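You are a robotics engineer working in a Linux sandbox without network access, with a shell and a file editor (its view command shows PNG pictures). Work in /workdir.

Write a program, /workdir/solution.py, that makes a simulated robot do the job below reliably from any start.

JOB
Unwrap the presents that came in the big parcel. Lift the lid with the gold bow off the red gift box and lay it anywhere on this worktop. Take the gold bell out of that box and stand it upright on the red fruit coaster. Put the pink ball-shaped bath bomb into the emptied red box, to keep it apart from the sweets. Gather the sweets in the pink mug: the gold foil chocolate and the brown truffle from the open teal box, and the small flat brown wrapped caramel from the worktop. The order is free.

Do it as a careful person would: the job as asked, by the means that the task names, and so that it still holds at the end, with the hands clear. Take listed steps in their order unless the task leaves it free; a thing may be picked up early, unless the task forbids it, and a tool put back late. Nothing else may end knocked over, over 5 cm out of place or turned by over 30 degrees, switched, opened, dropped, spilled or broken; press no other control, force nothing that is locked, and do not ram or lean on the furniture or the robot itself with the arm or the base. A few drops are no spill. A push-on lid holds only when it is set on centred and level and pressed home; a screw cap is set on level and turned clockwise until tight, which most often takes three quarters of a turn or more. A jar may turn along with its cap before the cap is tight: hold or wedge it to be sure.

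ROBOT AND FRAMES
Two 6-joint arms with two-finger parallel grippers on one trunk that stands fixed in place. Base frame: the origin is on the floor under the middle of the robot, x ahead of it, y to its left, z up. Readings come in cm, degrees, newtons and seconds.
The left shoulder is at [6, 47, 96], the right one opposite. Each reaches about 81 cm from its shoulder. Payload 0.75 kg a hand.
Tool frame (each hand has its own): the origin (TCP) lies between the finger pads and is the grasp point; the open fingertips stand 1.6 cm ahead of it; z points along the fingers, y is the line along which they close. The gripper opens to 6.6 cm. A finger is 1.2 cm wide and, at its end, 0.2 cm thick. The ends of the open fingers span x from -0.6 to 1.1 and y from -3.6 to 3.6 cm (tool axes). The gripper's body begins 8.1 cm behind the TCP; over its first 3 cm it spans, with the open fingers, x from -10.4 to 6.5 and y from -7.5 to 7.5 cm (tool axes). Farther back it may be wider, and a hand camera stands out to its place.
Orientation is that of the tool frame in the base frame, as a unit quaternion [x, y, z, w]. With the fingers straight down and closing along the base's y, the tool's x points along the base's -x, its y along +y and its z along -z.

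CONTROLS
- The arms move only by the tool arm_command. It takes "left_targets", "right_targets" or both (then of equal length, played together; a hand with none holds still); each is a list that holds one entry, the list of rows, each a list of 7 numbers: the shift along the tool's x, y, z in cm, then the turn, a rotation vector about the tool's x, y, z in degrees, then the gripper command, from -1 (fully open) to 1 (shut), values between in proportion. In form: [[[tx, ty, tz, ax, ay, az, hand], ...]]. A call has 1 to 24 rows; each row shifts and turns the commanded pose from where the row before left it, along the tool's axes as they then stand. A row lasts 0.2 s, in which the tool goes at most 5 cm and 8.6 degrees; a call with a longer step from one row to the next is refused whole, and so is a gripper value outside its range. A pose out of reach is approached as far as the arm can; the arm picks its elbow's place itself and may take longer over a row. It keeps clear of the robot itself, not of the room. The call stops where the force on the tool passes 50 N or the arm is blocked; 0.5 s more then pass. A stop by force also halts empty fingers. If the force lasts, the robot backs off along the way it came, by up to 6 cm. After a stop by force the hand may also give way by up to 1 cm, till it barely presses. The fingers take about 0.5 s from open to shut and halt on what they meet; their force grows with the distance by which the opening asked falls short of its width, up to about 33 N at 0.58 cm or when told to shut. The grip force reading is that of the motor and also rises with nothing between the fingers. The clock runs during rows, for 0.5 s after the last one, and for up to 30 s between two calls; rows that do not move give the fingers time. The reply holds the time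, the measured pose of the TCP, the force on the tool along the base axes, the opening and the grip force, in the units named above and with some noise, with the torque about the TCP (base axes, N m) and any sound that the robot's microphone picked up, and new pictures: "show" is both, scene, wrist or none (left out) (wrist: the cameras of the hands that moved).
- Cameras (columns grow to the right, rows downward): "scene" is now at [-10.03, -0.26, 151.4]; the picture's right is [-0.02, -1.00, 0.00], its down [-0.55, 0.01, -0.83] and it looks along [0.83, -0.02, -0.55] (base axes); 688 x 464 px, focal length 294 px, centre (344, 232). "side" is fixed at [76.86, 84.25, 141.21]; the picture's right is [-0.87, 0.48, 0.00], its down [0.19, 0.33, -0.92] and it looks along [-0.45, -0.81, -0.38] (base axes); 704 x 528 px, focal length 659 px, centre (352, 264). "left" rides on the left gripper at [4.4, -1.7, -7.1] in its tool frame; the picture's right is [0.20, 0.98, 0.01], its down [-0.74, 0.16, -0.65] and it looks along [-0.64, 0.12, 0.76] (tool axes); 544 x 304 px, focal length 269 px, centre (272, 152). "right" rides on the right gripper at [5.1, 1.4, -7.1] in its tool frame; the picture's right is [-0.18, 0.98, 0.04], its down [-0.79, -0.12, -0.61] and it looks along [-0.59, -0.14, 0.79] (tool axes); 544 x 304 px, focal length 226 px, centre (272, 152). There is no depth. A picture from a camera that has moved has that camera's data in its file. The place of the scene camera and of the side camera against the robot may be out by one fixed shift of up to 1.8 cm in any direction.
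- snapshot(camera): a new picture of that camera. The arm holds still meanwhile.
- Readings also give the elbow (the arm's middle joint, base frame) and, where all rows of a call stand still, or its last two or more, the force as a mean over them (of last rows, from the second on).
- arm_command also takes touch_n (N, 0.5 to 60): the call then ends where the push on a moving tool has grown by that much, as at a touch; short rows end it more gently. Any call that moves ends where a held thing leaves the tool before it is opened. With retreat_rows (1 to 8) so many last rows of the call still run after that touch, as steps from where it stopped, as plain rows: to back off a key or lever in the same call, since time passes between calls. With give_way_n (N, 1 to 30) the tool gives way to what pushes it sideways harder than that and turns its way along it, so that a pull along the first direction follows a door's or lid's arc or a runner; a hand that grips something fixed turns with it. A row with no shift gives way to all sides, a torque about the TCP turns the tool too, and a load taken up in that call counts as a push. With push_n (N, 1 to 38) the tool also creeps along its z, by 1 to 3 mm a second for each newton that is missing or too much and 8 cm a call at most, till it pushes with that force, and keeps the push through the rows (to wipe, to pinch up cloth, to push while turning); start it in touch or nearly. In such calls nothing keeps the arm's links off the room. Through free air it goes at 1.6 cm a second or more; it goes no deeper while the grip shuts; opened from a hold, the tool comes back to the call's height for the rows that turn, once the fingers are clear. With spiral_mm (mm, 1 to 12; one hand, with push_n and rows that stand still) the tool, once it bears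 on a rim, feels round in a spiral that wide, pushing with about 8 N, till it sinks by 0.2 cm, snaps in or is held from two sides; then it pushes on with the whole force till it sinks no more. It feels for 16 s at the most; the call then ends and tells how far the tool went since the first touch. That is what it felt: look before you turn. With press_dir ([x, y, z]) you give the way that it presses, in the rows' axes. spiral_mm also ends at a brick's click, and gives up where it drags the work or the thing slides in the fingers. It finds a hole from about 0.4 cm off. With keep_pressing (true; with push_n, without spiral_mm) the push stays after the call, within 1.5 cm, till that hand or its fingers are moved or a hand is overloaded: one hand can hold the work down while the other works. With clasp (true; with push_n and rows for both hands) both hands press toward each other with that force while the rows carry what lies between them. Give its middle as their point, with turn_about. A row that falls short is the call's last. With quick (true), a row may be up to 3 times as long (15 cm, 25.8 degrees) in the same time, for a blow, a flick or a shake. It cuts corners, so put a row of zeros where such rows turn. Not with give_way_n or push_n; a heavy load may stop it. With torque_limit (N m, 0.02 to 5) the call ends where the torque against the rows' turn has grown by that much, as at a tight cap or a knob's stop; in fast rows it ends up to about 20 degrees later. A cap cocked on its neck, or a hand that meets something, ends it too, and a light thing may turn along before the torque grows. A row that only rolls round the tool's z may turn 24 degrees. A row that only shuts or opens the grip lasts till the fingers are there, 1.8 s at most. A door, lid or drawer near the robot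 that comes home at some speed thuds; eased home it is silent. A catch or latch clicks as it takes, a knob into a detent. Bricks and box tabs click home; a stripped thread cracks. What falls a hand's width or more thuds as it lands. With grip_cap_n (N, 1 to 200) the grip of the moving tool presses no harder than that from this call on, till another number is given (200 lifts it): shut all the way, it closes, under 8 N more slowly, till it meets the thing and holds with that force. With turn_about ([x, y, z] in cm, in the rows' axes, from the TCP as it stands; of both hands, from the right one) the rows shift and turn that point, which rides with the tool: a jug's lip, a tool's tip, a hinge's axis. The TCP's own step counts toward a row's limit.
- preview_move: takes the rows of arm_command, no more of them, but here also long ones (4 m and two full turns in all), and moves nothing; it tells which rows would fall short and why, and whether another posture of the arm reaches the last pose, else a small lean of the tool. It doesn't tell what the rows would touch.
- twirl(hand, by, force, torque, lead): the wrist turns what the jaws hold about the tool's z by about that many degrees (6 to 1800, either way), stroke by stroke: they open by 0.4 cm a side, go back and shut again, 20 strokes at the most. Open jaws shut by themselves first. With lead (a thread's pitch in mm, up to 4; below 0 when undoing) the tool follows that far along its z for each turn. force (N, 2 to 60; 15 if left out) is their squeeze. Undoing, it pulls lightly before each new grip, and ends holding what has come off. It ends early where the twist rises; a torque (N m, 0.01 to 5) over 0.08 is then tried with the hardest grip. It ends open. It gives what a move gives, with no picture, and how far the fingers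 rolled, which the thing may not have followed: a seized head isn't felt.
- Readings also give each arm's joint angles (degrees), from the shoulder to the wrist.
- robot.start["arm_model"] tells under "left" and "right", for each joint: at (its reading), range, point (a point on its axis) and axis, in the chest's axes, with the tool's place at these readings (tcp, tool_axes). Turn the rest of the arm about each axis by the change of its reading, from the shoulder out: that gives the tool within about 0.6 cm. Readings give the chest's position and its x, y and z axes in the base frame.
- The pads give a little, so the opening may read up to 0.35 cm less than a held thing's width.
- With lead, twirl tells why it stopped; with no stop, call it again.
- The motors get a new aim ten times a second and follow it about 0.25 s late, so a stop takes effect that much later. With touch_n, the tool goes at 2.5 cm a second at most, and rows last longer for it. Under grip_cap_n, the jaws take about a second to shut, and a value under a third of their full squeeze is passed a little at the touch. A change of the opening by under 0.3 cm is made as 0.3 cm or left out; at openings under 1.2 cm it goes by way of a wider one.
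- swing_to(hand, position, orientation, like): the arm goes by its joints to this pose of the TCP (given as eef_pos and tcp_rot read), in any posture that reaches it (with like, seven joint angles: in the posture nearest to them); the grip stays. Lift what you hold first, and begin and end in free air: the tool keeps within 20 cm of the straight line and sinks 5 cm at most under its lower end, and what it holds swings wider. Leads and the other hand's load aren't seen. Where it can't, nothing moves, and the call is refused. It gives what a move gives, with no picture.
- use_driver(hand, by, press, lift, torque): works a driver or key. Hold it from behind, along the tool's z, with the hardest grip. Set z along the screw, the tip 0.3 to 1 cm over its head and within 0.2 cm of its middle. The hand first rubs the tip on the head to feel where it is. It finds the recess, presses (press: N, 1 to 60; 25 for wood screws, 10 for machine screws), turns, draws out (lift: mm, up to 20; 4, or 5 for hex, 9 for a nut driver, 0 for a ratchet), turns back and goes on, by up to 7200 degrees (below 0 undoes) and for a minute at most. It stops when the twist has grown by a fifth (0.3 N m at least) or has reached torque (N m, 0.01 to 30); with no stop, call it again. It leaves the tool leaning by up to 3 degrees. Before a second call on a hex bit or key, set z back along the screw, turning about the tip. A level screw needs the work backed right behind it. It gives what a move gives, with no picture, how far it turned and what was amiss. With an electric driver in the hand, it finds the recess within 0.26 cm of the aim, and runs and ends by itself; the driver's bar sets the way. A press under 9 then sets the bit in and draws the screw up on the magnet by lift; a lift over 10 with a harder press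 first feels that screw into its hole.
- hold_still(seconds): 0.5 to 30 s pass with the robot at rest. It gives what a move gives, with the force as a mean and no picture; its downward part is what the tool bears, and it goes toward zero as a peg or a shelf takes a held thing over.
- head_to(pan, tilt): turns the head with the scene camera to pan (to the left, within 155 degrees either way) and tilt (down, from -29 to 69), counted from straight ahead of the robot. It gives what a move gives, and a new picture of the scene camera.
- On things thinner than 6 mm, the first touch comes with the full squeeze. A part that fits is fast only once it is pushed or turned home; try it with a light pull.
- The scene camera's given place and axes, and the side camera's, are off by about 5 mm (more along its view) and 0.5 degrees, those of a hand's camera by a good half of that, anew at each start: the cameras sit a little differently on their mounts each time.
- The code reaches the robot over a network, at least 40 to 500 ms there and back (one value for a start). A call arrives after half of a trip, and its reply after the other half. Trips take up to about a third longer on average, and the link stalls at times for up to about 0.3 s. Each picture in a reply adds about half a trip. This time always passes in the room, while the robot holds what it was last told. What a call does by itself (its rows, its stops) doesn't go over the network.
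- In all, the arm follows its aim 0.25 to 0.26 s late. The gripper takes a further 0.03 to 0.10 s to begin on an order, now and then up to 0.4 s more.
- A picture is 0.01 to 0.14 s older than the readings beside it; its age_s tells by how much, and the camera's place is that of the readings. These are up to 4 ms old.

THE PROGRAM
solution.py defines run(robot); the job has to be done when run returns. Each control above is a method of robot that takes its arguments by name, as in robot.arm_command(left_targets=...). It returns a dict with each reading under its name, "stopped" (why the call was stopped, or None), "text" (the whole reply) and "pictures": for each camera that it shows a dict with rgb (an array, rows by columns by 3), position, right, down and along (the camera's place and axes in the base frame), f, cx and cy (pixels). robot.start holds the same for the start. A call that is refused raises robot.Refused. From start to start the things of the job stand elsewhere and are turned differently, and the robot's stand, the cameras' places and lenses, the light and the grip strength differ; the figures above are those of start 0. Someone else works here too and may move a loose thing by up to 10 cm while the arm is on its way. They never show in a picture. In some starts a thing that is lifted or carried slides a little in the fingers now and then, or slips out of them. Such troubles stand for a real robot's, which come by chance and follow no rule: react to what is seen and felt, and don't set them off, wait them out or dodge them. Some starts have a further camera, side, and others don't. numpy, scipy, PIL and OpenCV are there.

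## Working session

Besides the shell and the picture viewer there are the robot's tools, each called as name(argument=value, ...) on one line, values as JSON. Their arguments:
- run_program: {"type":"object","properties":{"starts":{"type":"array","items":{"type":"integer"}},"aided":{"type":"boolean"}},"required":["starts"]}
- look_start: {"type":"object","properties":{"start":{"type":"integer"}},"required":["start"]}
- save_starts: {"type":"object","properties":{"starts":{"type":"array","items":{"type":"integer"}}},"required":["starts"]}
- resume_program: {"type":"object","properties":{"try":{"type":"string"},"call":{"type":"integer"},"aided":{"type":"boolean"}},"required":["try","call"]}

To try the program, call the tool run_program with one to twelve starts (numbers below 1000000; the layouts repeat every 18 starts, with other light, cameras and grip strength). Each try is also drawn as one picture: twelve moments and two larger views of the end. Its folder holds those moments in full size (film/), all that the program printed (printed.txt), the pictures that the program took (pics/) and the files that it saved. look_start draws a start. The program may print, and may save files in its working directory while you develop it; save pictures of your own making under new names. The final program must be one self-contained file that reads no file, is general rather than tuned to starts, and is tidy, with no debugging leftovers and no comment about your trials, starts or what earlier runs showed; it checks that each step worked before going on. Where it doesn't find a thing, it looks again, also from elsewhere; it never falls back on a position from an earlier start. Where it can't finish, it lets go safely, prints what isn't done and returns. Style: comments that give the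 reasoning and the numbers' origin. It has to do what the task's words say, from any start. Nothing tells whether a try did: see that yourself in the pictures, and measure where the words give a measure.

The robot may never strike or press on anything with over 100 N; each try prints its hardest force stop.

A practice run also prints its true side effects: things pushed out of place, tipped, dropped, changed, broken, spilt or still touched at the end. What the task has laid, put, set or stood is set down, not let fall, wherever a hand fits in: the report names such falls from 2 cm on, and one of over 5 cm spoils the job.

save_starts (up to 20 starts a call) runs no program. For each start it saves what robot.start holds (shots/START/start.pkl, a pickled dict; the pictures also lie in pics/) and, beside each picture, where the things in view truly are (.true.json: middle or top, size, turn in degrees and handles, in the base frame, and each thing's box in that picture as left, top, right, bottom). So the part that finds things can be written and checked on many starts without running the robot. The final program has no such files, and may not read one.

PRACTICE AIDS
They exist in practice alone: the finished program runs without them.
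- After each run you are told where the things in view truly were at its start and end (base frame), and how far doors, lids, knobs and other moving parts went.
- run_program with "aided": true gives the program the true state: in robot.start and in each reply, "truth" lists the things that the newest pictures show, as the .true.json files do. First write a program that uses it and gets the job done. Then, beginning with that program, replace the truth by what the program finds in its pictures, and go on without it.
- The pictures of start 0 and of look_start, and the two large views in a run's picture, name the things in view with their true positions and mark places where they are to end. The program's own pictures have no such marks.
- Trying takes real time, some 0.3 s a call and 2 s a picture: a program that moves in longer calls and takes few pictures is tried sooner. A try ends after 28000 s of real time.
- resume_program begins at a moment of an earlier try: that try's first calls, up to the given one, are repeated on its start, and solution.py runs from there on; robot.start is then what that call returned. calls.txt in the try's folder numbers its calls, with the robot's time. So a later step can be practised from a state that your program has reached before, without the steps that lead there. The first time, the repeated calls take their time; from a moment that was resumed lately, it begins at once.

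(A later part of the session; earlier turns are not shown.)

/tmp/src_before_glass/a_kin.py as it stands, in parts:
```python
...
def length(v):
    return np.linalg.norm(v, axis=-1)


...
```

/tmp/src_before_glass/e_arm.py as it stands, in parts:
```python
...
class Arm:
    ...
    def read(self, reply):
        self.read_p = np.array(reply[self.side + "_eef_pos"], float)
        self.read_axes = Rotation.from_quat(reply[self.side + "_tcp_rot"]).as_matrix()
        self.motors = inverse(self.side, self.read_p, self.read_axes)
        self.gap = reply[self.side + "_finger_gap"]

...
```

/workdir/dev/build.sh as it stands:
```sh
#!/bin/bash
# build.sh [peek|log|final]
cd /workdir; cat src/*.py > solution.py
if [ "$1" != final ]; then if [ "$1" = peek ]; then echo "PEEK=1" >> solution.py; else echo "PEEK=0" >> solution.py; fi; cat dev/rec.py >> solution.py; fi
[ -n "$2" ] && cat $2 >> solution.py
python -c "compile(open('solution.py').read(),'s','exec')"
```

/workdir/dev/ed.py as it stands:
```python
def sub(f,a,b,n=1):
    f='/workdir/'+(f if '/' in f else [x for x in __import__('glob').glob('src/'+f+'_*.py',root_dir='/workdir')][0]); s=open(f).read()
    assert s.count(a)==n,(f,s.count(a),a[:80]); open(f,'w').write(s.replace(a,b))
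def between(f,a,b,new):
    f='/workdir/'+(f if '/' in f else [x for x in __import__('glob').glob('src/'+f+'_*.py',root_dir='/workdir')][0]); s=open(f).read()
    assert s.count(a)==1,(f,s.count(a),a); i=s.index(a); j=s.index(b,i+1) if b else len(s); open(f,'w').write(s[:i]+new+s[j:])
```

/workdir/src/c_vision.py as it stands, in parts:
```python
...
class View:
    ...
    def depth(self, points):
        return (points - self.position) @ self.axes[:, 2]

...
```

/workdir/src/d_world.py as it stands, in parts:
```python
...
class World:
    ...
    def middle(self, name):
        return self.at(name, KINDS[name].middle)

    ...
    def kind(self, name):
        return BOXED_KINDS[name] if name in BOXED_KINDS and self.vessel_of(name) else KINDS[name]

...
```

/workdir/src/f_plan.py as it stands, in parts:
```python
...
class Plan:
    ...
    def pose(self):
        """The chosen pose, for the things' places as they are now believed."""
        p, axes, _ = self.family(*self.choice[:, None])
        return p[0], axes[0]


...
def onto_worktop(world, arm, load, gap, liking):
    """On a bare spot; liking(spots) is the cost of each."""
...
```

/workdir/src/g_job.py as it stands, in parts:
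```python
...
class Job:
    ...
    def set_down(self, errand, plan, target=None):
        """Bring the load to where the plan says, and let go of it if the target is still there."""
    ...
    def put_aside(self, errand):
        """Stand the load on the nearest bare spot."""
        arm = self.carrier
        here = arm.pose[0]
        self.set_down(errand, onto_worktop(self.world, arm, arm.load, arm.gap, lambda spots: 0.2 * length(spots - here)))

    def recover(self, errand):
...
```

```bash
cd /workdir && mkdir -p bak/038 && cp src/*.py bak/038/ && for d in runs/0{15,18,19,20,28,31}_*; do [ -f $d/out.txt ] && awk -v d=$d '/ERRAND/{e=$3} /shut/{s=$1} /left the tool/{print d,e,"calls after shut",$1-s,$6}' $d/out.txt; done; cat src/c_vision.py
```

```text
runs/015_start10 caramel calls after shut 1 7
runs/015_start10 caramel calls after shut 1 row
runs/015_start5 lid calls after shut 3 10
runs/015_start5 lid calls after shut 3 row
runs/018_start4 caramel calls after shut 2 11
runs/018_start4 caramel calls after shut 2 row
runs/018_start9 foil calls after shut 1 11
runs/018_start9 foil calls after shut 1 in
runs/019_start35 foil calls after shut 1 9
runs/019_start35 foil calls after shut 1 in
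runs/020_start112 caramel calls after shut 1 8
runs/020_start112 caramel calls after shut 1 row
runs/020_start113 caramel calls after shut 2 22
runs/020_start113 caramel calls after shut 2 row
runs/020_start118 caramel calls after shut 1 7
runs/020_start118 caramel calls after shut 1 row
runs/020_start121 caramel calls after shut 1 7
runs/020_start121 caramel calls after shut 1 row
runs/020_start124 caramel calls after shut 2 11
runs/020_start124 caramel calls after shut 2 row
runs/031_start146 caramel calls after shut 1 8
runs/031_start146 caramel calls after shut 1 row
runs/031_start147 bell calls after shut 1 6
runs/031_start147 bell calls after shut 1 row


# ------------------------------------------------------------------------------ estimation, vision

class Belief:
    """A Gaussian over named groups of unknowns."""

    def __init__(self):
        self.mean, self.cov, self.slots = np.zeros(0), np.zeros((0, 0)), {}

    def __getitem__(self, name):
        return self.mean[self.slots[name]]

    def set(self, name, mean, spread):
        """Add a group, or start it afresh."""
        if name not in self.slots:
            self.slots[name] = len(self.mean) + np.arange(len(mean))
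            self.mean, self.cov = np.pad(self.mean, (0, len(mean))), np.pad(self.cov, (0, len(mean)))
        at = self.slots[name]
        self.mean[at] = mean
        self.cov[at, :] = self.cov[:, at] = 0
        self.loosen(name, spread)

    def loosen(self, name, spread):
        at = self.slots[name]
        self.cov[at, at] += np.square(spread)

    def saved(self):
        return self.mean.copy(), self.cov.copy()

    def restore(self, saved):
        self.mean, self.cov = (part.copy() for part in saved)

    def spread(self, name):
        return np.sqrt(np.diag(self.cov)[self.slots[name]])

    def pick(self, name):
        return np.eye(len(self.mean))[self.slots[name]]

    def condition(self, h, change, cov):
        """Take in that the quantities h @ mean have changed by so much and now have this covariance."""
        prior = h @ self.cov @ h.T
        gain = np.linalg.solve(prior, h @ self.cov).T
        self.mean = self.mean + gain @ change
        self.cov = self.cov - gain @ (prior - cov) @ gain.T
        self.cov = (self.cov + self.cov.T) / 2


def robust_fit(residuals, u, prior_info, noise, cutoff):
    """Gauss-Newton from u, with a prior about zero and Cauchy weights. Gives u and its covariance."""
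    for _ in range(4):
        r = residuals(u)
        jacobian = np.stack([(residuals(u + 1e-3 * step) - r) / 1e-3 for step in np.eye(len(u))], 1)
        weights = 1 / (1 + (r / cutoff) ** 2) / noise ** 2
        cov = np.linalg.inv(prior_info + jacobian.T @ (jacobian * weights[:, None]))
        u = u - cov @ (prior_info @ u + jacobian.T @ (weights * r))
    return u, cov


def sample(image, uv):
    """The image at the pixels uv (any leading shape); 0 outside it."""
    flat = uv.reshape(-1, 2).astype(np.float32)
    rows = np.pad(flat, ((0, 256 - len(flat) % 256), (0, 0))).reshape(-1, 256, 2)
    values = cv2.remap(image.astype(np.float32, copy=False), rows, None, cv2.INTER_LINEAR)
    return values.reshape(-1, *image.shape[2:])[:len(flat)].reshape(uv.shape[:-1] + image.shape[2:])


def blurred(image, sigma):
    return cv2.GaussianBlur(image.astype(np.float32), (0, 0), sigma)


def disc(radius):
    return cv2.getStructuringElement(cv2.MORPH_ELLIPSE, (2 * int(radius) + 1,) * 2)


def grown(mask, radius):
    return cv2.dilate(mask.astype(np.uint8), disc(radius)) > 0


def closed(mask, radius):
    return cv2.morphologyEx(mask.astype(np.uint8), cv2.MORPH_CLOSE, disc(radius)) > 0


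def plugged(mask, area):
    """The mask without its holes of up to that many pixels."""
    holes = ndimage.label(~mask)[0]
    return mask | (np.bincount(holes.ravel()) < area)[holes]


def filled(shape, polygons, origin=(0, 0)):
    mask = np.zeros(shape, np.uint8)
    for polygon in polygons:
        cv2.fillConvexPoly(mask, np.round((polygon - origin) * 4).astype(np.int32), 1, shift=2)
    return mask > 0


def hull(uv):
    return cv2.convexHull(uv.astype(np.float32), returnPoints=False)[:, 0]


def outline_points(parts, project):
    """Points of the parts that lie on their common outline, their pixels and the outward normals."""
    pixels = [project(part) for part in parts]
    rings = [hull(uv) for uv in pixels]
    points, normals = [], []
    for k, (part, uv, ring) in enumerate(zip(parts, pixels, rings)):
        after = np.roll(ring, -1)
        sides = uv[after] - uv[ring]
        marks = np.r_[0, np.cumsum(length(sides))]
        at = np.interp(np.arange(0.5, 96) / 96 * marks[-1], marks, np.arange(len(marks)))
        i, t = at.astype(int), (at % 1)[:, None]
        normal = sides[i, ::-1] * [1, -1] / length(sides[i])[:, None]
        normal *= np.sign(np.sum(normal * (uv[ring[i]] - uv.mean(0)), 1))[:, None]
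        point = part[ring[i]] * (1 - t) + part[after[i]] * t
        others = [pixels[j][rings[j]].astype(np.float32) for j in range(len(parts)) if j != k]
        outer = [all(cv2.pointPolygonTest(other, tuple(map(float, p)), False) < 0 for other in others)
                 for p in project(point)]
        points.append(point[outer])
        normals.append(normal[outer])
    points = np.vstack(points)
    return points, project(points), np.vstack(normals)


class View:
    """One picture, with what is needed to tell where its camera truly was."""

    def __init__(self, camera, picture, belief, arms):
        self.camera, self.belief, self.f = camera, belief, picture["f"]
        self.rgb = np.ascontiguousarray(picture["rgb"])
        self.shape = self.rgb.shape[:2]
        self.centre = np.array([picture["cx"], picture["cy"]]) - 0.5
        u, _, vt = np.linalg.svd(np.stack([picture["right"], picture["down"], picture["along"]], 1))
        self.given = np.array(picture["position"], float), u @ vt
        self.postures = {side: (arm.motors, arm.gap, arm.load) for side, arm in arms.items()}
        if camera in arms:
            arm = arms[camera]
            self.given = arm.read_axes.T @ (self.given[0] - arm.read_p), arm.read_axes.T @ self.given[1]
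        self.smooth = blurred(self.rgb, 0.8)
        self.masks = {}
        self.glimpses = {}  # where things seem to be that were sought here
        self.refresh()

    def mount(self, calibration):
        """The camera's place and axes on what carries it."""
        return self.given[0] + calibration[-6:-3], self.given[1] @ rotation(calibration[-3:])

    def pose_for(self, calibration):
        position, axes = self.mount(calibration)
        if self.camera in self.postures:
            q = self.postures[self.camera][0]
            p, tool, _ = forward(self.camera, q + joint_error(self.camera, q, calibration))
            position, axes = p + tool @ position, tool @ axes
        wobble = self.belief["wobble"]
        return position + wobble[:3], rotation(wobble[3:]) @ axes

    def refresh(self):
        self.position, self.axes = self.pose_for(self.belief[self.camera])

    def pose_jacobian(self):
        """How the camera's shift and turn depend on all the unknowns."""
        calibration = self.belief[self.camera]
        poses = [self.pose_for(calibration + 0.01 * step) for step in np.eye(len(calibration))]
        shifts = np.array([p - self.position for p, _ in poses])
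        turns = rotation_vector(np.array([axes @ self.axes.T for _, axes in poses]))
        return np.hstack([shifts, turns]).T / 0.01 @ self.belief.pick(self.camera) + self.belief.pick("wobble")

    def depth(self, points):
        return (points - self.position) @ self.axes[:, 2]

    def project(self, points, pose=None):
        position, axes = pose or (self.position, self.axes)
        d = (points - position) @ axes
        return np.clip(d[..., :2] / np.maximum(d[..., 2:], 0.2) * self.f + self.centre, -2e4, 2e4)

    def clearest_gaze(self):
        """The line of sight, in a hand's own frame, that passes farthest from its fingers and load."""
        room = ndimage.distance_transform_edt(np.pad(~self.robot_cover(), 1))
        row, column = np.unravel_index(room.argmax(), room.shape)
        ray = self.given[1] @ np.r_[[column, row] - self.centre, self.f]
        return ray / length(ray)

    def polygon(self, points):
        """The outline of a convex part, cut off just before the lens."""
        d = self.depth(points) - 0.4
        if d.min() < 0:
            a, b = grid(np.flatnonzero(d > 0), np.flatnonzero(d < 0))
            cuts = points[a] + (points[b] - points[a]) * (d[a] / (d[a] - d[b]))[:, None]
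            points = np.vstack([points[d > 0], cuts])
        uv = self.project(points)
        return uv[hull(uv)]

    def cover(self, parts):
        return filled(self.shape, [self.polygon(part) for part in parts if self.depth(part).max() > 0.5])

    def robot_cover(self):
        """The pixels that the robot's own arms and their loads hide."""
        parts = []
        for side, (q, gap, load) in self.postures.items():
            p, tool, elbow = forward(side, q + joint_error(side, q, self.belief[side]))
            parts += [p + part @ tool.T for part in hand_parts(gap) + (load.parts if load else [])]
            if side != self.camera:
                joint = square(7.0, -3.5, 3.5)
                parts += [np.vstack([joint + elbow, joint + end]) for end in (SHOULDER[side], p - HAND * tool[:, 2])]
        return grown(self.cover(parts), 4)

    def balance(self, cast):
        """Colours as log ratios to the worktop's, which takes out the light and the camera's cast."""
        logs = np.log(self.smooth + 3) - cast
        self.redness, self.blueness = logs[..., 0] - logs[..., 1], logs[..., 2] - logs[..., 1]
        self.light = logs.mean(2)

    def mask(self, colour):
        if colour not in self.masks:
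            self.masks[colour] = self.classify(colour)
        return self.masks[colour]

    def classify(self, colour):
        """The bounds lie midway between the clusters that these goods form in such log ratios."""
        a, b = self.redness, self.blueness
        if colour == "red":
            return closed((a > 0.45) & (b < 0.62 * a), 1)
        if colour == "gold":
            return (b < -0.22) & (a < 0.35) & (self.light > 0.2)
        if colour == "red with gold":
            return closed(self.mask("red") | self.mask("gold") & closed(self.mask("red"), 14), 2)
        if colour == "green or blue":
            return (a < -0.05) & (np.hypot(a, b) > 0.2)
        if colour == "teal":
            return plugged((a < -0.28) & (b > -0.35) & (b < 0.5), 6000)
        if colour == "foil":
            # It mirrors the teal box as green, but never shows blue.
            behind = np.median(b[self.mask("teal")]) if self.mask("teal").any() else 0.1
            return grown(plugged(closed(blurred(b, 1) < min(-0.15, behind - 0.24), 3), 600), 1)
        if colour in ("cocoa", "cocoa on teal"):
            least = 0.1 if colour == "cocoa" else -0.27
            return grown(plugged(blurred(a, 1.5) > least, 600), 2)
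        if colour == "pink":
            return (a > 0.15) & (a < 0.75) & (b > a - 0.75) & (a + b > 0.22)
        if colour == "rosy":
            return a + b > 0.1
        if colour == "pale":
            return (b > 0.04) & np.where(self.light > 0.65, a < 0.45, (a + b > 0.17) & (a < 0.3) & (self.light > -0.2))
        if colour == "pale on red":
            return plugged(closed((blurred(b - a, 2) > 0.08) & (self.light > 0), 4), 600)
        if colour == "colourful":
            return closed(np.hypot(a, b) > 0.33, 2)
        if colour == "brass or wood":
            return plugged((a > 0.05) & (a < 0.65) & (b < -0.06) & (a - b > 0.26), 400)
        if colour == "wood on red":
            # In the shade only the box's red light falls on it. A glint on the brass looks alike, but has a white core.
            shade = np.clip(-self.light - 0.1, 0, 1.1)
            wood = (a > 0.05) & (a < 0.6 + 0.6 * shade) & (b < 0.1 * shade - 0.04)
            return plugged(wood, 400) & ~grown((a < 0.04) & (self.light > 0.8), 6)
        if colour == "brownish":
            return a - b > 0.09
        if colour == "dull":
            return (np.hypot(a, b) < 0.65) & (self.light < 0.75)
        if colour == "bare":
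            return self.bare()
        return self.mottled()

    def bare(self):
        """Even patches that are largely of the worktop's colour, which takes in its shadows and glare."""
        light = blurred(self.light, 1)
        tint = np.hypot(blurred(self.redness, 2), blurred(self.blueness, 2))
        edges = np.hypot(*np.gradient(light)) > 0.07
        patches = ndimage.label(~grown(self.mask("mottled") | edges, 1) & self.clear & (tint < 0.4))[0].ravel()
        sizes = np.bincount(patches)
        typical = np.bincount(patches, ((tint < 0.17) & (np.abs(light + 0.1) < 0.55)).ravel())
        good = (typical > 0.25 * sizes) & (sizes > 150)
        return closed((good[patches] & (patches > 0)).reshape(self.shape), 2)

    @property
    def scale(self):
        """About how many pixels a cm of the worktop takes."""
        return np.clip(self.f / (self.position[2] - self.belief["worktop"][0]), 4, 22)

    def flanked(self, known):
        """What has an upright edge within 6 cm on either side. Of a glass or a grey cup, little else shows."""
        uv = np.moveaxis(np.indices(self.shape)[::-1], 0, 2)
        # All upright lines run toward the point below the lens.
        along = uv - self.project(self.position - UP)
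        along /= length(along)[..., None] + 1e-6
        across, slope = along[..., ::-1] * [1, -1], np.dstack(np.gradient(self.light)[::-1])
        upright = np.abs(np.sum(slope * across, 2)) - 1.3 * np.abs(np.sum(slope * along, 2))
        edges = blurred(np.clip(upright, -0.06, 0.06) * known, 3) > 0.012
        steps = np.arange(0, 6 * self.scale, 4)
        return np.all([np.any([sample(edges, uv + sign * step * across) for step in steps], 0) for sign in (-1, 1)], 0)

    def mottled(self):
        """Where light and tint vary within 4 cm far more than on the worktop, as on crumpled foil."""
        scale = self.scale
        values = np.dstack([60 * self.light, 150 * self.redness, 150 * self.blueness])
        values = np.clip(128 + values, 0, 255).astype(np.uint8)
        level = cv2.medianBlur(values, 2 * int(1.9 * scale) + 1)
        # The camera's own grain counts for more in the dark.
        grain = cv2.absdiff(values, level) * np.exp(0.5 * np.clip((level[..., :1] - 128.0) / 60, -2, 0.7))
        plain = self.clear & (np.hypot(self.redness, self.blueness) < 0.2) & (np.abs(self.light) < 0.7)
        grain /= 0.5 + (np.median(blurred(grain, 0.2 * scale)[plain], 0) if plain.sum() > 500 else 2.5)
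        busy = np.minimum(grain[..., 0], 3) + np.minimum(length(grain[..., 1:]) / 1.5, 3)
        busy = plugged(closed(blurred(busy, 0.2 * scale) > 3.3, 0.4 * scale), 6 * scale ** 2)
        return ~grown(~busy, 0.2 * scale + 0.5) | (np.hypot(self.redness, self.blueness) > 0.5)

    def mask_edges(self, mask, uv, normals, reach):
        """How far along each normal the mask ends; nan where it does not."""
        t = np.arange(-reach - 1.5, reach + 1.6, 0.5)
        inside = sample(mask, uv[:, None] + t[:, None] * normals[:, None]) > 0.5
        ends = inside[:, 3:-3] & ~inside[:, 4:-2] & inside[:, :-6] & ~inside[:, 6:]
        t = t[3:-3] + 0.25
        return np.where(ends.any(1), t[np.where(ends, np.abs(t), np.inf).argmin(1)], np.nan)

    def contrast_edges(self, uv, normals):
        """How far along each normal the colour changes fastest, close by; nan where it is even."""
        t = np.arange(-3.5, 3.6, 0.25)
        colours = sample(self.smooth, uv[:, None] + t[:, None] * normals[:, None])
        change, t = length(colours[:, 4:] - colours[:, :-4]), t[2:-2]
        crest = np.maximum(change - 0.8 * change.max(1, keepdims=True), 0) + 1e-9
        clear = (change.max(1) > 3) & (np.abs(t[change.argmax(1)]) < 2.6)
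        return np.where(clear, crest @ t / crest.sum(1), np.nan)


class Sighting:
    """How well a thing in a given state explains the pixels of its colour in a view."""

    def __init__(self, view, kind, state, worktop, evidence):
        self.state, self.score, self.fill, self.seen = state, -1.0, 0.0, 0.0
        parts = [placed(part, state, worktop) for part in kind.parts]
        if min(view.depth(part).min() for part in parts) < 2:
            return
        polygons = [view.polygon(part) for part in parts]
        corners = np.vstack(polygons)
        area = cv2.contourArea(corners[hull(corners)].astype(np.float32))
        rim = int(np.clip(0.1 * np.sqrt(area), 2, 8))
        x0, y0 = np.clip(corners.min(0) - rim - 2, 0, view.shape[::-1]).astype(int)
        x1, y1 = np.clip(corners.max(0) + rim + 3, 0, view.shape[::-1]).astype(int)
        if x1 <= x0 or y1 <= y0:
            return
        mask, known = (pixels[y0:y1, x0:x1] for pixels in evidence)
        body = filled(mask.shape, polygons, (x0, y0))
        self.seen = min(np.count_nonzero(body & known) / area, 1)
        if kind.hollow is not None:
            mouth = view.polygon(placed(kind.hollow, state, worktop))
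            body &= ~filled(mask.shape, [mouth], (x0, y0))
            area = max(area - cv2.contourArea(mouth.astype(np.float32)), 0.1 * area)
        # Strong colours bleed by a pixel or two.
        near, far = (cv2.dilate(body.astype(np.uint8), np.ones((2 * r + 1,) * 2, np.uint8)) for r in (1, rim + 1))
        around = far > near
        shown, hits = np.count_nonzero(body & known), np.count_nonzero(body & known & mask)
        self.fill, spill = hits / max(shown, 1), np.count_nonzero(around & known & mask)
        self.score = (1.6 * hits - 0.6 * shown - (0.18 if kind.ragged else 0.27) * np.sqrt(area) / rim * spill) / area
        for part, colour, least in kind.marks:
            spot = filled(mask.shape, [view.polygon(placed(part, state, worktop))], (x0, y0)) & known
            share = np.count_nonzero(spot & view.mask(colour)[y0:y1, x0:x1]) / max(spot.sum(), 1)
            self.score -= 0.8 * max(1 - share / least, 0) * self.seen * spot.any()
```

```bash
cd /workdir && cat src/d_world.py src/a_kin.py
```

```text
# ----------------------------------------------------------------------------------------- world

# The part of the room that the arms can reach, as a grid of 1 cm.
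CELLS = np.stack(np.meshgrid(np.arange(10.0, 90.0), np.arange(-100.0, 100.0), indexing="ij"), -1)
REACHABLE = np.any([length(CELLS - shoulder[:2]) < 81 for shoulder in SHOULDER.values()], 0)
TALLEST = 25  # kitchen clutter is no taller than a litre carton


def cell_values(table, places):
    """A table over CELLS, read at these places."""
    return sample(table, (places[..., :2] - CELLS[0, 0])[..., ::-1])


class Clutter:
    """All that is not part of the job: space is taken unless views see bare worktop through it."""

    def __init__(self):
        self.voxels = block(CELLS[:, 0, 0], CELLS[0, :, 1], np.arange(TALLEST)).reshape(*CELLS.shape[:2], -1, 3)
        self.votes = np.zeros(self.voxels.shape[:3] + (3,), np.float32)
        self.free = np.zeros(CELLS.shape[:2], bool)
        self.open = np.zeros(CELLS.shape[:2])  # 0 under clutter, 1 on the rest of the worktop, between these beyond it
        self.set_heights(np.full(CELLS.shape[:2], TALLEST) * (CELLS[..., 0] > 25))

    def vote(self, view, known, worktop):
        flanked = view.flanked(known)
        bare = view.mask("bare") & ~flanked
        ballots = np.dstack([bare, ~bare, flanked]) & known[..., None]
        self.votes += sample(ballots, view.project(self.voxels + worktop * UP))

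    def rebuild(self, explained):
        """Turn the votes into heights, leaving out the cells that the job's own things explain."""
        bare, taken, flanked = np.moveaxis(self.votes, 3, 0)
        # Where half of the views show upright edges on both sides, 3 to 6 cm up, stands a glass at least, 10 cm tall.
        glass = (flanked - 0.45 * (bare + taken))[..., 3:7].mean(2) > 0.3
        glass = grown(ndimage.binary_opening(glass & ~explained, np.ones((4, 4))), 1)
        ground = ndimage.median_filter(bare[..., 0] > 0.4 * taken[..., 0], 3) & ~glass
        on_worktop = CELLS[..., 0] > self.front_edge(ground)
        self.free = ground & on_worktop
        self.open = np.where(on_worktop, ground | explained, 0.6)
        solid = (bare <= 0.4 * taken) & (taken[..., :1] > 0.5) | glass[..., None] & (np.arange(TALLEST) <= 10)
        self.set_heights(ndimage.grey_opening(np.cumprod(solid, 2).sum(2) * on_worktop * ~explained, 3))

    @staticmethod
    def front_edge(ground):
        """For each y, the x of the line with most bare cells behind it and fewest before it."""
        xs, slopes = grid(np.arange(15, 36, 0.5), np.linspace(-0.2, 0.2, 41))
        ys = CELLS[0, :, 1]
        lines = np.stack(np.broadcast_arrays(xs[:, None] + slopes[:, None] * ys, ys), -1)
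        step = sum(np.sign(d) * cell_values(ground, lines + [d, 0]).sum(1) for d in (-2, -1, 1, 2))
        return lines[step.argmax(), :, 0]

    def set_heights(self, heights):
        self.heights = heights
        solid = np.arange(TALLEST + 8) < heights[..., None]
        self.field = ndimage.distance_transform_edt(~solid) - ndimage.distance_transform_edt(solid) - 0.5

    def distance(self, points, worktop):
        index = np.rint(points - [*CELLS[0, 0], worktop]).astype(int)
        return self.field[tuple(np.moveaxis(np.clip(index, 0, np.array(self.field.shape) - 1), -1, 0))]


class World:
    """What is known about the worktop, and the looking that keeps it true."""

    def __init__(self, robot):
        self.robot, self.belief = robot, Belief()
        # Spreads: joint offsets and sag that give the stated 2 to 6 degrees; the stated mounts.
        for side in SHOULDER:
            self.belief.set(side, np.zeros(16), [1.2, 1.2, 1.2, 3, 2.5, 3, 0.7, 0.7, 1, 1] + [0.35] * 6)
        self.belief.set("scene", np.zeros(6), [1.0] * 3 + [0.5] * 3)
        self.belief.set("wobble", np.zeros(6), np.ones(6))
        # A kitchen worktop is some 90 cm high; the pictures tell the rest.
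        self.belief.set("worktop", [91.0], [2.0])
        self.arms = {side: Arm(robot, side, self.belief) for side in SHOULDER}
        self.standing = set()  # the things whose places are known
        self.seen = set()  # those measured in the latest view
        self.casts, self.clutter = {}, Clutter()

    @property
    def worktop(self):
        return self.belief["worktop"][0]

    def at(self, name, point=(0, 0, 0)):
        return placed(np.asarray(point, float), self.belief[name], self.worktop)

    def middle(self, name):
        return self.at(name, KINDS[name].middle)

    def parts(self, name):
        return [self.at(name, part) for part in KINDS[name].parts + KINDS[name].extras]

    def put(self, name, state, spread):
        """Note that a thing now stands about there, to within spread cm."""
        kind = KINDS[name]
        self.belief.set(name, state, [spread, spread, 0.05, 20 if kind.period else 0.01] + [kind.size_spread] * 2)
        self.standing.add(name)

    def nudge(self, vessel):
        """Note that the fingers may have brushed this vessel."""
        if vessel:
            self.belief.loosen(vessel, [0.4, 0.4, 0, 3 if KINDS[vessel].period else 0, 0, 0])

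    def picture(self, camera):
        return View(camera, self.robot.snapshot(camera=camera)["pictures"][camera], self.belief, self.arms)

    def learn_cast(self, views):
        """The worktop's colour in one camera: most of the darker pixels at its level show it."""
        logs = []
        for view in views:
            uv = view.project(np.c_[CELLS[18:60, 40:160].reshape(-1, 2), np.full(42 * 120, self.worktop)])
            logs.append(np.log(sample(view.smooth, uv)[sample(~view.robot_cover(), uv) > 0.99] + 3))
        logs = np.vstack(logs)
        logs = logs[np.hypot(logs[:, 0] - logs[:, 1], logs[:, 2] - logs[:, 1]) < 0.75]
        light = logs.mean(1)
        logs = logs[light < np.percentile(light, 20) + 0.7]
        self.casts[views[0].camera] = np.median(logs - logs.mean(1, keepdims=True), 0) + np.median(logs.mean(1))

    def learn_mount(self, views):
        """Where a hand's camera sits, from the fingertips, which stay sharp in a mean of its views."""
        view, side = views[0], views[0].camera
        image = blurred(np.mean([v.rgb.max(2) for v in views], 0), 1)
        tips = [finger_slice(0, view.postures[side][1], sign) for sign in (-1, 1)]
        h = self.belief.pick(side)[-6:]
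        info, u = np.linalg.inv(h @ self.belief.cov @ h.T), np.zeros(6)

        def project(points, change):
            return view.project(points, view.mount(self.belief[side][-6:] + change))

        for reach in (25, 18, 10, 6, 3):
            points, uv, normals = outline_points(tips, lambda p: project(p, u))
            near_tip = points[:, 2] > -0.6
            points, uv, normals = points[near_tip], uv[near_tip], normals[near_tip]
            t = np.arange(-reach - 1, reach + 1.1, 0.25)
            shades = np.log(sample(image, uv[:, None] + t[:, None] * normals[:, None]) + 10)
            edges = uv + t[4:-4][(shades[:, 8:] - shades[:, :-8]).argmax(1), None] * normals
            u, cov = robust_fit(lambda c: np.sum((project(points, c) - edges) * normals, 1), u, info,
                                2.5, reach / 4)
        self.belief.condition(h, u, cov)

    def enter(self, view):
        """Make a view ready for fitting. Play in the joints gives each one a small error of its own."""
        self.belief.set("wobble", np.zeros(6), [0.02] * 6 if view.camera == "scene" else [0.1] * 3 + [0.25] * 3)
        view.refresh()
        view.balance(self.casts[view.camera])
        view.clear = ~view.robot_cover()
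        turns = view.pose_jacobian()[3:]
        view.spread = np.sqrt(np.diag(turns @ self.belief.cov @ turns.T).max())
        return view

    def vessel_of(self, name):
        """The vessel within whose walls the thing lies, or None."""
        for vessel in self.standing if name in self.standing else ():
            kind = KINDS[vessel]
            offset = (self.at(name) - self.at(vessel)) @ turn(UP, self.belief[vessel][3])
            if kind.wall and KINDS[name].small and np.abs(offset[:2]).max() < kind.high[0]:
                return vessel
        return None

    def kind(self, name):
        return BOXED_KINDS[name] if name in BOXED_KINDS and self.vessel_of(name) else KINDS[name]

    def evidence(self, view, name):
        """The pixels of a thing's colour, and those that can tell at all: not taken by something else."""
        known, vessel, colour = view.clear, self.vessel_of(name), self.kind(name).colour
        # What stands behind a thing matters only if it can show and be taken for its colour.
        unmistakable = name in self.standing and (vessel or colour in ("teal", "pink", "pale"))
        for other in self.standing - {name}:
            parts = self.parts(other)
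            if other == vessel:
                rim = parts[0][parts[0][:, 2] > parts[0][:, 2].max() - 0.01]
                known = known & view.cover([rim + 0.08 * (rim.mean(0) - rim)])
            elif self.vessel_of(other) == name or (name, other) == ("bell", "coaster"):
                continue
            elif (not unmistakable or vessel and self.vessel_of(other) == vessel
                  or length((self.at(other) - view.position)[:2]) < length((self.at(name) - view.position)[:2])):
                known = known & ~grown(view.cover(parts), 3)
        return view.mask(colour), known

    def climb(self, view, name, state, evidence, step):
        """Shift and turn the thing, in ever smaller steps, to where it best covers its colour."""
        kind = self.kind(name)
        best = Sighting(view, kind, state, self.worktop, evidence)
        moves = np.eye(6)[[0, 1, 3] if kind.period else [0, 1]] * [1, 1, 1, 9, 1, 1]
        while step > 0.1 and best.seen > 0.1:
            tries = [Sighting(view, kind, best.state + sign * step * move, self.worktop, evidence)
                     for move in moves for sign in (-1, 1)]
            better = max(tries, key=lambda s: s.score)
            if better.score > best.score + 1e-3:
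                best = better
            else:
                step /= 2
        return best

    def search(self, view, name, state, within):
        """Sightings within that distance of the state's place, the best first."""
        kind, evidence = self.kind(name), self.evidence(view, name)
        corners = square(2 * np.sqrt(kind.high[0] * kind.high[1]), kind.low[2], kind.high[2])
        places = np.dstack([CELLS, np.full(CELLS.shape[:2], self.worktop + state[2])])[:, :, None] + corners
        uv = view.project(places)
        centre, half = (uv.max(2) + uv.min(2)) / 2, (uv.max(2) - uv.min(2)) / 2 + 1
        sums = cv2.integral((evidence[0] & evidence[1]).astype(np.uint8))

        def count(scale):
            (x0, y0), (x1, y1) = (np.moveaxis(np.clip(centre + s * half, 0, view.shape[::-1]).astype(int), 2, 0)
                                  for s in (-scale, scale))
            return (sums[y1, x1] - sums[y0, x1] - sums[y1, x0] + sums[y0, x0]) / (4 * half.prod(2))

        # A first guess from boxes: full of the colour inside, free of it around.
        guess = count(0.6) / 0.36 - (count(1.3) - count(0.95))
        guess[(view.depth(places).min(2) < 3) | (length(CELLS - state[:2]) > within) | ~REACHABLE] = 0
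        peaks = np.argwhere((guess == ndimage.maximum_filter(guess, 3 if kind.high[0] < 2 else 5)) & (guess > 0.2))
        found = []
        for ij in sorted(map(tuple, peaks), key=lambda ij: -guess[ij])[:10 if kind.ragged else 5]:
            turned = [Sighting(view, kind, np.r_[CELLS[ij], state[2], state[3] + yaw, state[4:]], self.worktop,
                               evidence) for yaw in np.arange(-kind.period / 2, kind.period / 2 + 1, 22.5)]
            found.append(self.climb(view, name, max(turned, key=lambda s: s.score).state, evidence,
                                    max(kind.high[0] / 3, 0.5)))
        return sorted(found, key=lambda s: -s.score)

    def measure(self, view, name, state, evidence):
        """Fit the thing's outline to the view, together with the camera's pose.

        Gives how surprising the result is (a chi square, infinite if it does not fit) and the update.
        """
        kind, belief, worktop = self.kind(name), self.belief, self.worktop
        believed, (mask, known) = belief[name], evidence
        h = np.vstack([view.pose_jacobian(), belief.pick(name)])
        h[8] += belief.pick("worktop")[0]
        # The last unknown is by how many pixels blur lets the outline look too large.
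        info = np.diag(np.r_[np.zeros(12), 1 / (3.0 if kind.ragged else 0.4) ** 2])
        info[:12, :12] = np.linalg.inv(h @ belief.cov @ h.T)
        u = np.r_[np.zeros(6), state - believed, 0]
        pixels_per_cm = view.f / view.depth(placed(kind.middle, state, worktop))

        def project(points, u):
            pose = view.position + u[:3], rotation(u[3:6]) @ view.axes
            return view.project(placed(points, believed + u[6:12], worktop), pose)

        def outline(u, coloured):
            """The outline where it can be seen. Around an opening, the colour ends at the near rim, not the far."""
            points, _, normals = outline_points(kind.parts, lambda p: project(p, u))
            if coloured and kind.hollow is not None:
                points[points[:, 2] > kind.high[2] - 0.01, :2] *= -1
            uv = project(points, u)
            shown = (sample(known, uv + 3 * normals) > 0.99) & (sample(known, uv) > 0.99)
            return points[shown], uv[shown], normals[shown], len(uv)

        for reach in (3 + 0.5 * pixels_per_cm, 2 + 0.2 * pixels_per_cm, 0, 0):
            points, uv, normals, count = outline(u, reach)
            if len(uv) < 16:
                return np.inf, None
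            if reach or kind.ragged:
                offsets = view.mask_edges(mask, uv, normals, reach or 2 + 0.4 * pixels_per_cm)
            else:
                offsets = view.contrast_edges(uv, normals)
            edges = uv + np.nan_to_num(offsets)[:, None] * normals
            good = ~np.isnan(offsets) & (sample(known, edges + 3 * normals) > 0.99) & (sample(known, edges) > 0.99)
            if good.sum() < 16:
                return np.inf, None
            points, edges, normals = points[good], edges[good], normals[good]
            # Errors run alike along an edge: a whole outline counts as 8 readings of 0.4 px and 0.5 mm.
            noise = np.hypot(0.4, (0.25 if kind.ragged else 0.05) * pixels_per_cm) * np.sqrt(count / 8)
            u, cov = robust_fit(lambda u: np.sum((project(points, u) - edges) * normals, 1) + u[12], u, info,
                                noise, max(3 if kind.ragged else 0.8, reach / 3))
        misses = np.abs(np.sum((project(points, u) - edges) * normals, 1) + u[12])
        fitting = np.median(misses) < 1 + (0.3 if kind.ragged else 0.06) * pixels_per_cm
        if fitting and not kind.small:
            # A speckled worktop has edges everywhere; a true outline also runs along the edge of the colour.
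< truncated lines 271-278 >
..., max(kind.high[0] / 4, 0.4))
        if within and sighting.score < 0.5:
            best = max([sighting] + self.search(view, name, belief[name], within), key=lambda s: s.score)
            if best.score > 0.2:
                view.glimpses[name] = placed(kind.middle, best.state, self.worktop)
            if best.score > 0.45:
                sighting = best
        # A glimpse of a part may refine what is known, but not settle an unknown place or camera.
        known = belief.spread(name)[0] < 1.2 and view.spread < 0.7
        if sighting.fill < 0.6 or sighting.score < (0.2 if known else 0.45):
            return False
        before = belief.saved()
        for moved in (False, True) if sighting.score > 0.45 else (False,):
            if moved:
                self.put(name, sighting.state, 5.0)
            surprise, update = self.measure(view, name, sighting.state, evidence)
            if surprise < 20:
                belief.condition(*update)
                view.refresh()
                if Sighting(view, kind, belief[name], self.worktop, evidence).fill > sighting.fill - 0.25:
                    return True
            belief.restore(before)
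            view.refresh()
        return False

    def as_believed(self, view, name):
        return Sighting(view, self.kind(name), self.belief[name], self.worktop, self.evidence(view, name))

    def gone(self, view, name):
        """Whether the view shows the thing's place, and the thing is not there."""
        sighting = self.as_believed(view, name)
        return sighting.seen > 0.3 and sighting.fill < 0.35

    def calibrate(self, views):
        """Fit the cameras and the things to the first views.

        One bad fit early on would spoil all later ones, so the views are taken in several orders,
        and the outcome is kept that explains them best.
        """
        start, outcomes, random = self.belief.saved(), [], np.random.default_rng(0)
        names = [name for name in KINDS if name in self.standing]
        for _ in range(5):
            self.belief.restore(start)
            for view in map(self.enter, [views[0], *random.permutation(views[1:])]):
                for name in names:
                    self.track(view, name, 4)
            score = sum(max(self.as_believed(view, name).score, 0) for view in map(self.enter, views) for name in names)
            outcomes.append((score, self.belief.saved()))
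        self.belief.restore(max(outcomes, key=lambda outcome: outcome[0])[1])

    def update(self, view, sought=(), within=14.0):
        """Track all things in a view, vessels before their contents. Gives the names of those seen."""
        self.enter(view)
        self.seen = seen = set()
        for name in [name for name in KINDS if name in self.standing]:
            if max(self.kind(name).high[1], 1.2) * view.f < (6 if name in sought else 7.5) * view.depth(self.middle(name)):
                continue  # too few pixels across to be measured
            contents, before = [n for n in self.standing if self.vessel_of(n) == name], self.belief[name]
            if self.track(view, name, within * (name in sought)):
                seen.add(name)
            moved = self.belief[name] - before
            for inside in contents if length(moved[:2]) > 1.5 else ():
                self.put(inside, self.belief[inside] + moved * [1, 1, 0, 0, 0, 0], 2.0)
        things = view.cover([part for name in self.standing for part in self.parts(name)])
        self.clutter.vote(view, view.clear & ~grown(things, 4), self.worktop)
        return seen

    def sweets_in_mug(self, view):
        """The square cm in the mug that are redder and that are yellower than its lining, and that hide its wall."""
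        self.enter(view)
        mouth = view.cover([self.at("mug", lathe([(MUG_RADIUS - 0.8, MUG_HEIGHT)]))]) & view.clear
        if not mouth.any():
            return np.zeros(3)
        lining = mouth & (view.light >= np.median(view.light[mouth]))
        a, b = (blurred(tint, 1.5)[mouth] - np.median(tint[lining]) for tint in (view.redness, view.blueness))
        # The caramel may mirror the lining's own colour, but it leans high up on the smooth wall.
        wall = mouth & ~view.cover([self.at("mug", lathe([(MUG_RADIUS - 0.2, 2.0)]))])
        areas = np.array([np.sum(a > 0.11), np.sum(b < -0.35), np.sum(wall & view.mask("mottled"))])
        return areas * (view.depth(self.at("mug", 2 * UP)) / view.f) ** 2

    def candidates(self, views, name, near=(0, 0), within=np.inf):
        """States in which the thing may stand on the worktop; first the one on which most views agree."""
        self.standing.discard(name)
        start, ragged = np.r_[near[:2], 0, 0, 1, 1.0], KINDS[name].ragged
        states = [s.state for view in map(self.enter, views)
                  for s in self.search(view, name, start, within)[:4 if ragged else 2] if s.score > 0.35]
        votes = np.zeros(len(states))
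        for view in views:
            evidence = self.evidence(view, name)
            for i, state in enumerate(states):
                # Many an edge looks mottled, but only what lies flat is at the very same place in all views.
                s = self.climb(view, name, state, evidence, 0.0 if ragged else 1.0)
                score = max(s.score if length(s.state[:2] - state[:2]) < 6 else -1, -0.4 * s.seen)
                # Squared, since a thing of like colour fits fairly from all sides, but well from none.
                votes[i] += score * abs(score) - 0.12 * s.seen
        for i, state in enumerate(states if ragged else ()):
            # It also has bare worktop all around it.
            around = placed(lathe([(1, 0)]) * (KINDS[name].high + 2.5), state, self.worktop)
            votes[i] += 2 * (cell_values(self.clutter.open, around).mean() - 0.8)
        chosen = []
        for i in np.argsort(-votes):
            if votes[i] > 0.15 and all(length((states[i] - state)[:2]) > 3 for state in chosen):
                chosen.append(states[i])
        return chosen

    def discover(self, views, *names):
        """Note each thing that is still missing at its likeliest place, if it has one."""
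        for name in names:
            for state in () if name in self.standing else self.candidates(views, name)[:1]:
                self.put(name, state, 10.0)

    def orient(self, views, name):
        """Outlines do not tell how the lid's flat ribbon and the mug's handle lie; their colours do."""
        if name == "mug":
            parts, colour, turns = [MUG_HANDLE], "pink", np.arange(0, 360, 10)
        elif name in ("gift", "lid"):
            parts = [block((-0.5, 0.5), ends, KINDS[name].high[2:]) for ends in ((-6.5, -4.5), (4.5, 6.5))]
            colour, turns = "gold", np.array([0, 90])
        else:
            return
        votes = np.zeros(len(turns))
        for view in map(self.enter, views):
            known = self.evidence(view, name)[1] & ~(grown(view.cover(self.parts(name)[:1]), 3) & (name == "mug"))
            # Seen from the side, the handle is mostly hole.
            worth = known * (view.mask(colour) - 0.2)
            votes += [worth[view.cover([self.at(name, part @ turn(UP, -a)) for part in parts])].sum() for a in turns]
        self.belief.mean[self.belief.slots[name][3]] += turns[votes.argmax()]

    def distance(self, name, points, padding=None):
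        """From the points to a thing, taken as solid down to the worktop; or to its walls, padded outward."""
        kind, state = KINDS[name], self.belief[name]
        local, distances = (points - self.at(name)) @ turn(UP, state[3]), []
        for part in kind.parts + kind.extras:
            low, high = part.min(0) * state[[4, 4, 5]], part.max(0) * state[[4, 4, 5]]
            if kind.period or part is MUG_HANDLE:
                beside = np.maximum(*(np.maximum(low[i] - local[..., i], local[..., i] - high[i]) for i in (0, 1)))
            else:
                beside = np.hypot(local[..., 0], local[..., 1]) - high[0]
            if padding is not None and part is kind.parts[0]:
                beside = np.maximum(-beside - kind.wall, beside - padding)
            above = local[..., 2] - high[2]
            distances.append(np.where((beside > 0) & (above > 0), np.hypot(beside, above), np.maximum(beside, above)))
        return np.min(distances, 0)

    def footprints(self, margin, ignore=None):
        cells = np.dstack([CELLS, np.full(CELLS.shape[:2], self.worktop)])
        return np.any([self.distance(name, cells) < margin for name in self.standing - {ignore}], 0)

    def remap(self):
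        self.clutter.rebuild(self.footprints(1.5))

    def free_radius(self, ignore=None):
        """For each cell, how far around it the worktop is known to be bare."""
        return ndimage.distance_transform_edt(self.clutter.free & ~self.footprints(1.0, ignore)) - 0.5

    def clearances(self, arm, q, gap, load=None, ignore=None, vessel=None):
        """For each posture, the room between the arm and each obstacle: clutter, worktop, things."""
        p, tool, elbow = forward(arm.side, q)
        spheres = hand_spheres(gap, arm.lens)
        if load:
            spheres = np.vstack([spheres, np.pad(load.points, ((0, 0), (0, 1)))])
        wrist = p - HAND * tool[..., 2]
        links = np.stack([wrist + t * (elbow - wrist) for t in np.linspace(0, 1, 6)], 1)
        points = np.concatenate([p[:, None] + spheres[:, :3] @ np.swapaxes(tool, 1, 2), links], 1)
        radii = np.r_[spheres[:, 3], np.full(6, 4.0)]
        rooms = [(self.clutter.distance(points, self.worktop) - radii).min(1),
                 (points[..., 2] - radii)[:, radii > 0].min(1) - self.worktop]
        # The fingers and the load belong inside the vessel, so for them its outside counts as wall.
        padding = np.broadcast_to(np.where(radii > 0, 0.7, 3.0), points.shape[:2])
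        for name in self.standing - {ignore, load and load.name}:
            near = length(points - self.middle(name)) < length(KINDS[name].high) + 5 + radii
            distances = np.full(near.shape, 9.0)
            distances[near] = self.distance(name, points[near], padding[near] if name == vessel else None)
            rooms.append((distances - radii).min(1))
        return np.array(rooms)
"""Unwrap the presents: lid off, bell onto the coaster, bath bomb into the box, sweets into the mug.

The arms' readings are out by up to 2 cm and 6 degrees, far more than the room that the fingers have
in the boxes and the mug. So one Kalman filter (Belief) holds both the places of the things and the
errors of the arms and cameras, and every picture refines both by fitting outlines. Grips and paths
are chosen from many candidates by reach and clearance. Each thing is looked at again just before it
is gripped, and after it is set down.

Units are cm, degrees and newtons, in the base frame unless said otherwise.
"""
import contextlib
import itertools

import cv2
import numpy as np
from scipy import ndimage
from scipy.spatial.transform import Rotation

X, Y, UP = np.eye(3)

# ------------------------------------------------------------------------------------ kinematics

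# Measured off robot.start["arm_model"]; the upper arm is cranked against its joint's zero.
SHOULDER = {"left": np.array([6.0, 47.0, 96.0]), "right": np.array([6.0, -47.0, 96.0])}
UPPER_ARM, FOREARM, HAND, CRANK = 30.585, 30.0, 20.0, 11.23
# Joints here: waist, shoulder, elbow, forearm roll, wrist pitch, hand roll. The bounds lie inside
# the robot's own, keep the elbow bent (the robot stops at 98 % stretch) and the wrist off its pole.
JOINT_LOW = np.array([-115.0, -70.0, 42.0, -95.0, 18.0, -150.0])
JOINT_HIGH = np.array([115.0, 62.0, 160.0, 95.0, 122.0, 150.0])
WRIST_REACH = 58.4  # from the shoulder, with the elbow at its bound
FINGERS_DOWN = np.diag([-1.0, 1.0, -1.0])
FULL_GAP, TIP = 6.6, 1.6


def turn(axis, degrees):
    """Rotation matrices about one axis, for one angle or an array of them."""
    a = np.radians(np.asarray(degrees, float))[..., None, None]
    k = np.cross(np.eye(3), axis)
    return np.eye(3) + np.sin(a) * k + (1 - np.cos(a)) * (k @ k)


def rotation(vector):
    return cv2.Rodrigues(np.radians(np.asarray(vector, float)))[0]


def rotation_vector(matrix):
    return Rotation.from_matrix(matrix).as_rotvec(degrees=True)


def length(v):
    return np.linalg.norm(v, axis=-1)


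def bearing(v):
    return np.degrees(np.arctan2(v[..., 1], v[..., 0]))


def attitude(yaw, pitch=0.0, lean=0.0):
    """Fingers down, pitched forward about their closing line, leant sideways, then yawed."""
    return turn(UP, yaw) @ turn(X, lean) @ turn(Y, -np.asarray(pitch, float)) @ FINGERS_DOWN


def grid(*axes):
    """All combinations of the values, as one flat array for each axis."""
    return [a.ravel() for a in np.meshgrid(*axes, indexing="ij")]


def forward(side, q):
    """Tool position, tool axes and elbow position for joint angles q (any leading shape)."""
    waist = turn(UP, q[..., 0])
    elbow = SHOULDER[side] + UPPER_ARM * (waist @ turn(Y, q[..., 1] + CRANK))[..., 2]
    fore = waist @ turn(Y, q[..., 1] + q[..., 2])
    tool = fore @ turn(UP, q[..., 3]) @ turn(Y, q[..., 4]) @ turn(UP, q[..., 5])
    return elbow + FOREARM * fore[..., 2] + HAND * tool[..., 2], tool, elbow


def inverse(side, p, tool):
    """Joint angles, elbow up. Out of reach the arm comes out straight, and so out of bounds."""
    w = p - HAND * tool[..., 2] - SHOULDER[side]
    d = np.clip(length(w), 5.0, UPPER_ARM + FOREARM - 1e-6)
    bend = np.degrees(np.arccos((d * d - UPPER_ARM ** 2 - FOREARM ** 2) / (2 * UPPER_ARM * FOREARM)))
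    upper = np.degrees(np.arctan2(length(w[..., :2]), w[..., 2])
                       - np.arccos((d * d + UPPER_ARM ** 2 - FOREARM ** 2) / (2 * UPPER_ARM * d)))
    m = np.swapaxes(turn(UP, bearing(w)) @ turn(Y, upper + bend), -1, -2) @ tool
    return np.stack([bearing(w), upper - CRANK, bend + CRANK, bearing(m[..., 2]),
                     np.degrees(np.arccos(np.clip(m[..., 2, 2], -1, 1))),
                     np.degrees(np.arctan2(m[..., 2, 1], -m[..., 2, 0]))], -1)


def joint_error(side, q, calibration):
    """True minus read joint angles: fixed offsets, and sag in proportion to each joint's load."""
    p, tool, elbow = forward(side, q)
    wrist = p - HAND * tool[..., 2]
    fore = (wrist - elbow) / FOREARM
    across = turn(UP, q[..., 0])[..., 1]
    pitch_axis = np.cross(fore, tool[..., 2])
    pitch_axis = pitch_axis / np.maximum(length(pitch_axis), 1e-6)[..., None]
    weight_at = wrist + 7.0 * tool[..., 2]
    # Each load is the lever of the hand's weight about that joint, as a share of its longest lever.
    joints = ((across, SHOULDER[side], 60.0), (across, elbow, 35.0),
              (fore, wrist, 7.0), (pitch_axis, wrist, 7.0))
    error = np.zeros(np.shape(q)) + calibration[:6]
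    for i, (axis, pivot, longest) in enumerate(joints):
        error[..., i + 1] += calibration[6 + i] * np.sum(axis * np.cross(UP, weight_at - pivot), -1) / longest
    return error
```

```bash
cd /workdir && awk 'length>120{print FILENAME": "FNR": "$0}' src/*.py; PYTHONPATH=dev python - <<'EOF'
from ed import *
sub('g','''        arm = self.carrier
        here = arm.pose[0]
        self.set_down(errand, onto_worktop(self.world, arm, arm.load, arm.gap, lambda spots: 0.2 * length(spots - here)))
''','''        arm = self.carrier
        plan = onto_worktop(self.world, arm, arm.load, arm.gap, lambda spots: 0.2 * length(spots - arm.pose[0]))
        self.set_down(errand, plan)
''')
sub('d','''            if max(self.kind(name).high[1], 1.2) * view.f < (6 if name in sought else 7.5) * view.depth(self.middle(name)):
''','''            radius = max(self.kind(name).high[1], 1.2)
            if radius * view.f < (6 if name in sought else 7.5) * view.depth(self.middle(name)):
''')
EOF
dev/build.sh log; python -c "import ast;ast.parse(open('solution.py').read())"
```

```text
src/d_world.py: 272:             fitting = len(uv) and np.isfinite(view.mask_edges(mask, uv, normals, 1.5 + 0.12 * pixels_per_cm)).mean() > 0.6
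src/d_world.py: 333:             if max(self.kind(name).high[1], 1.2) * view.f < (6 if name in sought else 7.5) * view.depth(self.middle(name)):
src/f_plan.py: 234:         cost = liking(spot) + 5 * np.exp(-room / 1.5) + 100 * (room <= 0) - 0.5 * np.cos(np.radians(yaw - load.state[3]))
src/g_job.py: 344:         self.set_down(errand, onto_worktop(self.world, arm, arm.load, arm.gap, lambda spots: 0.2 * length(spots - here)))
```

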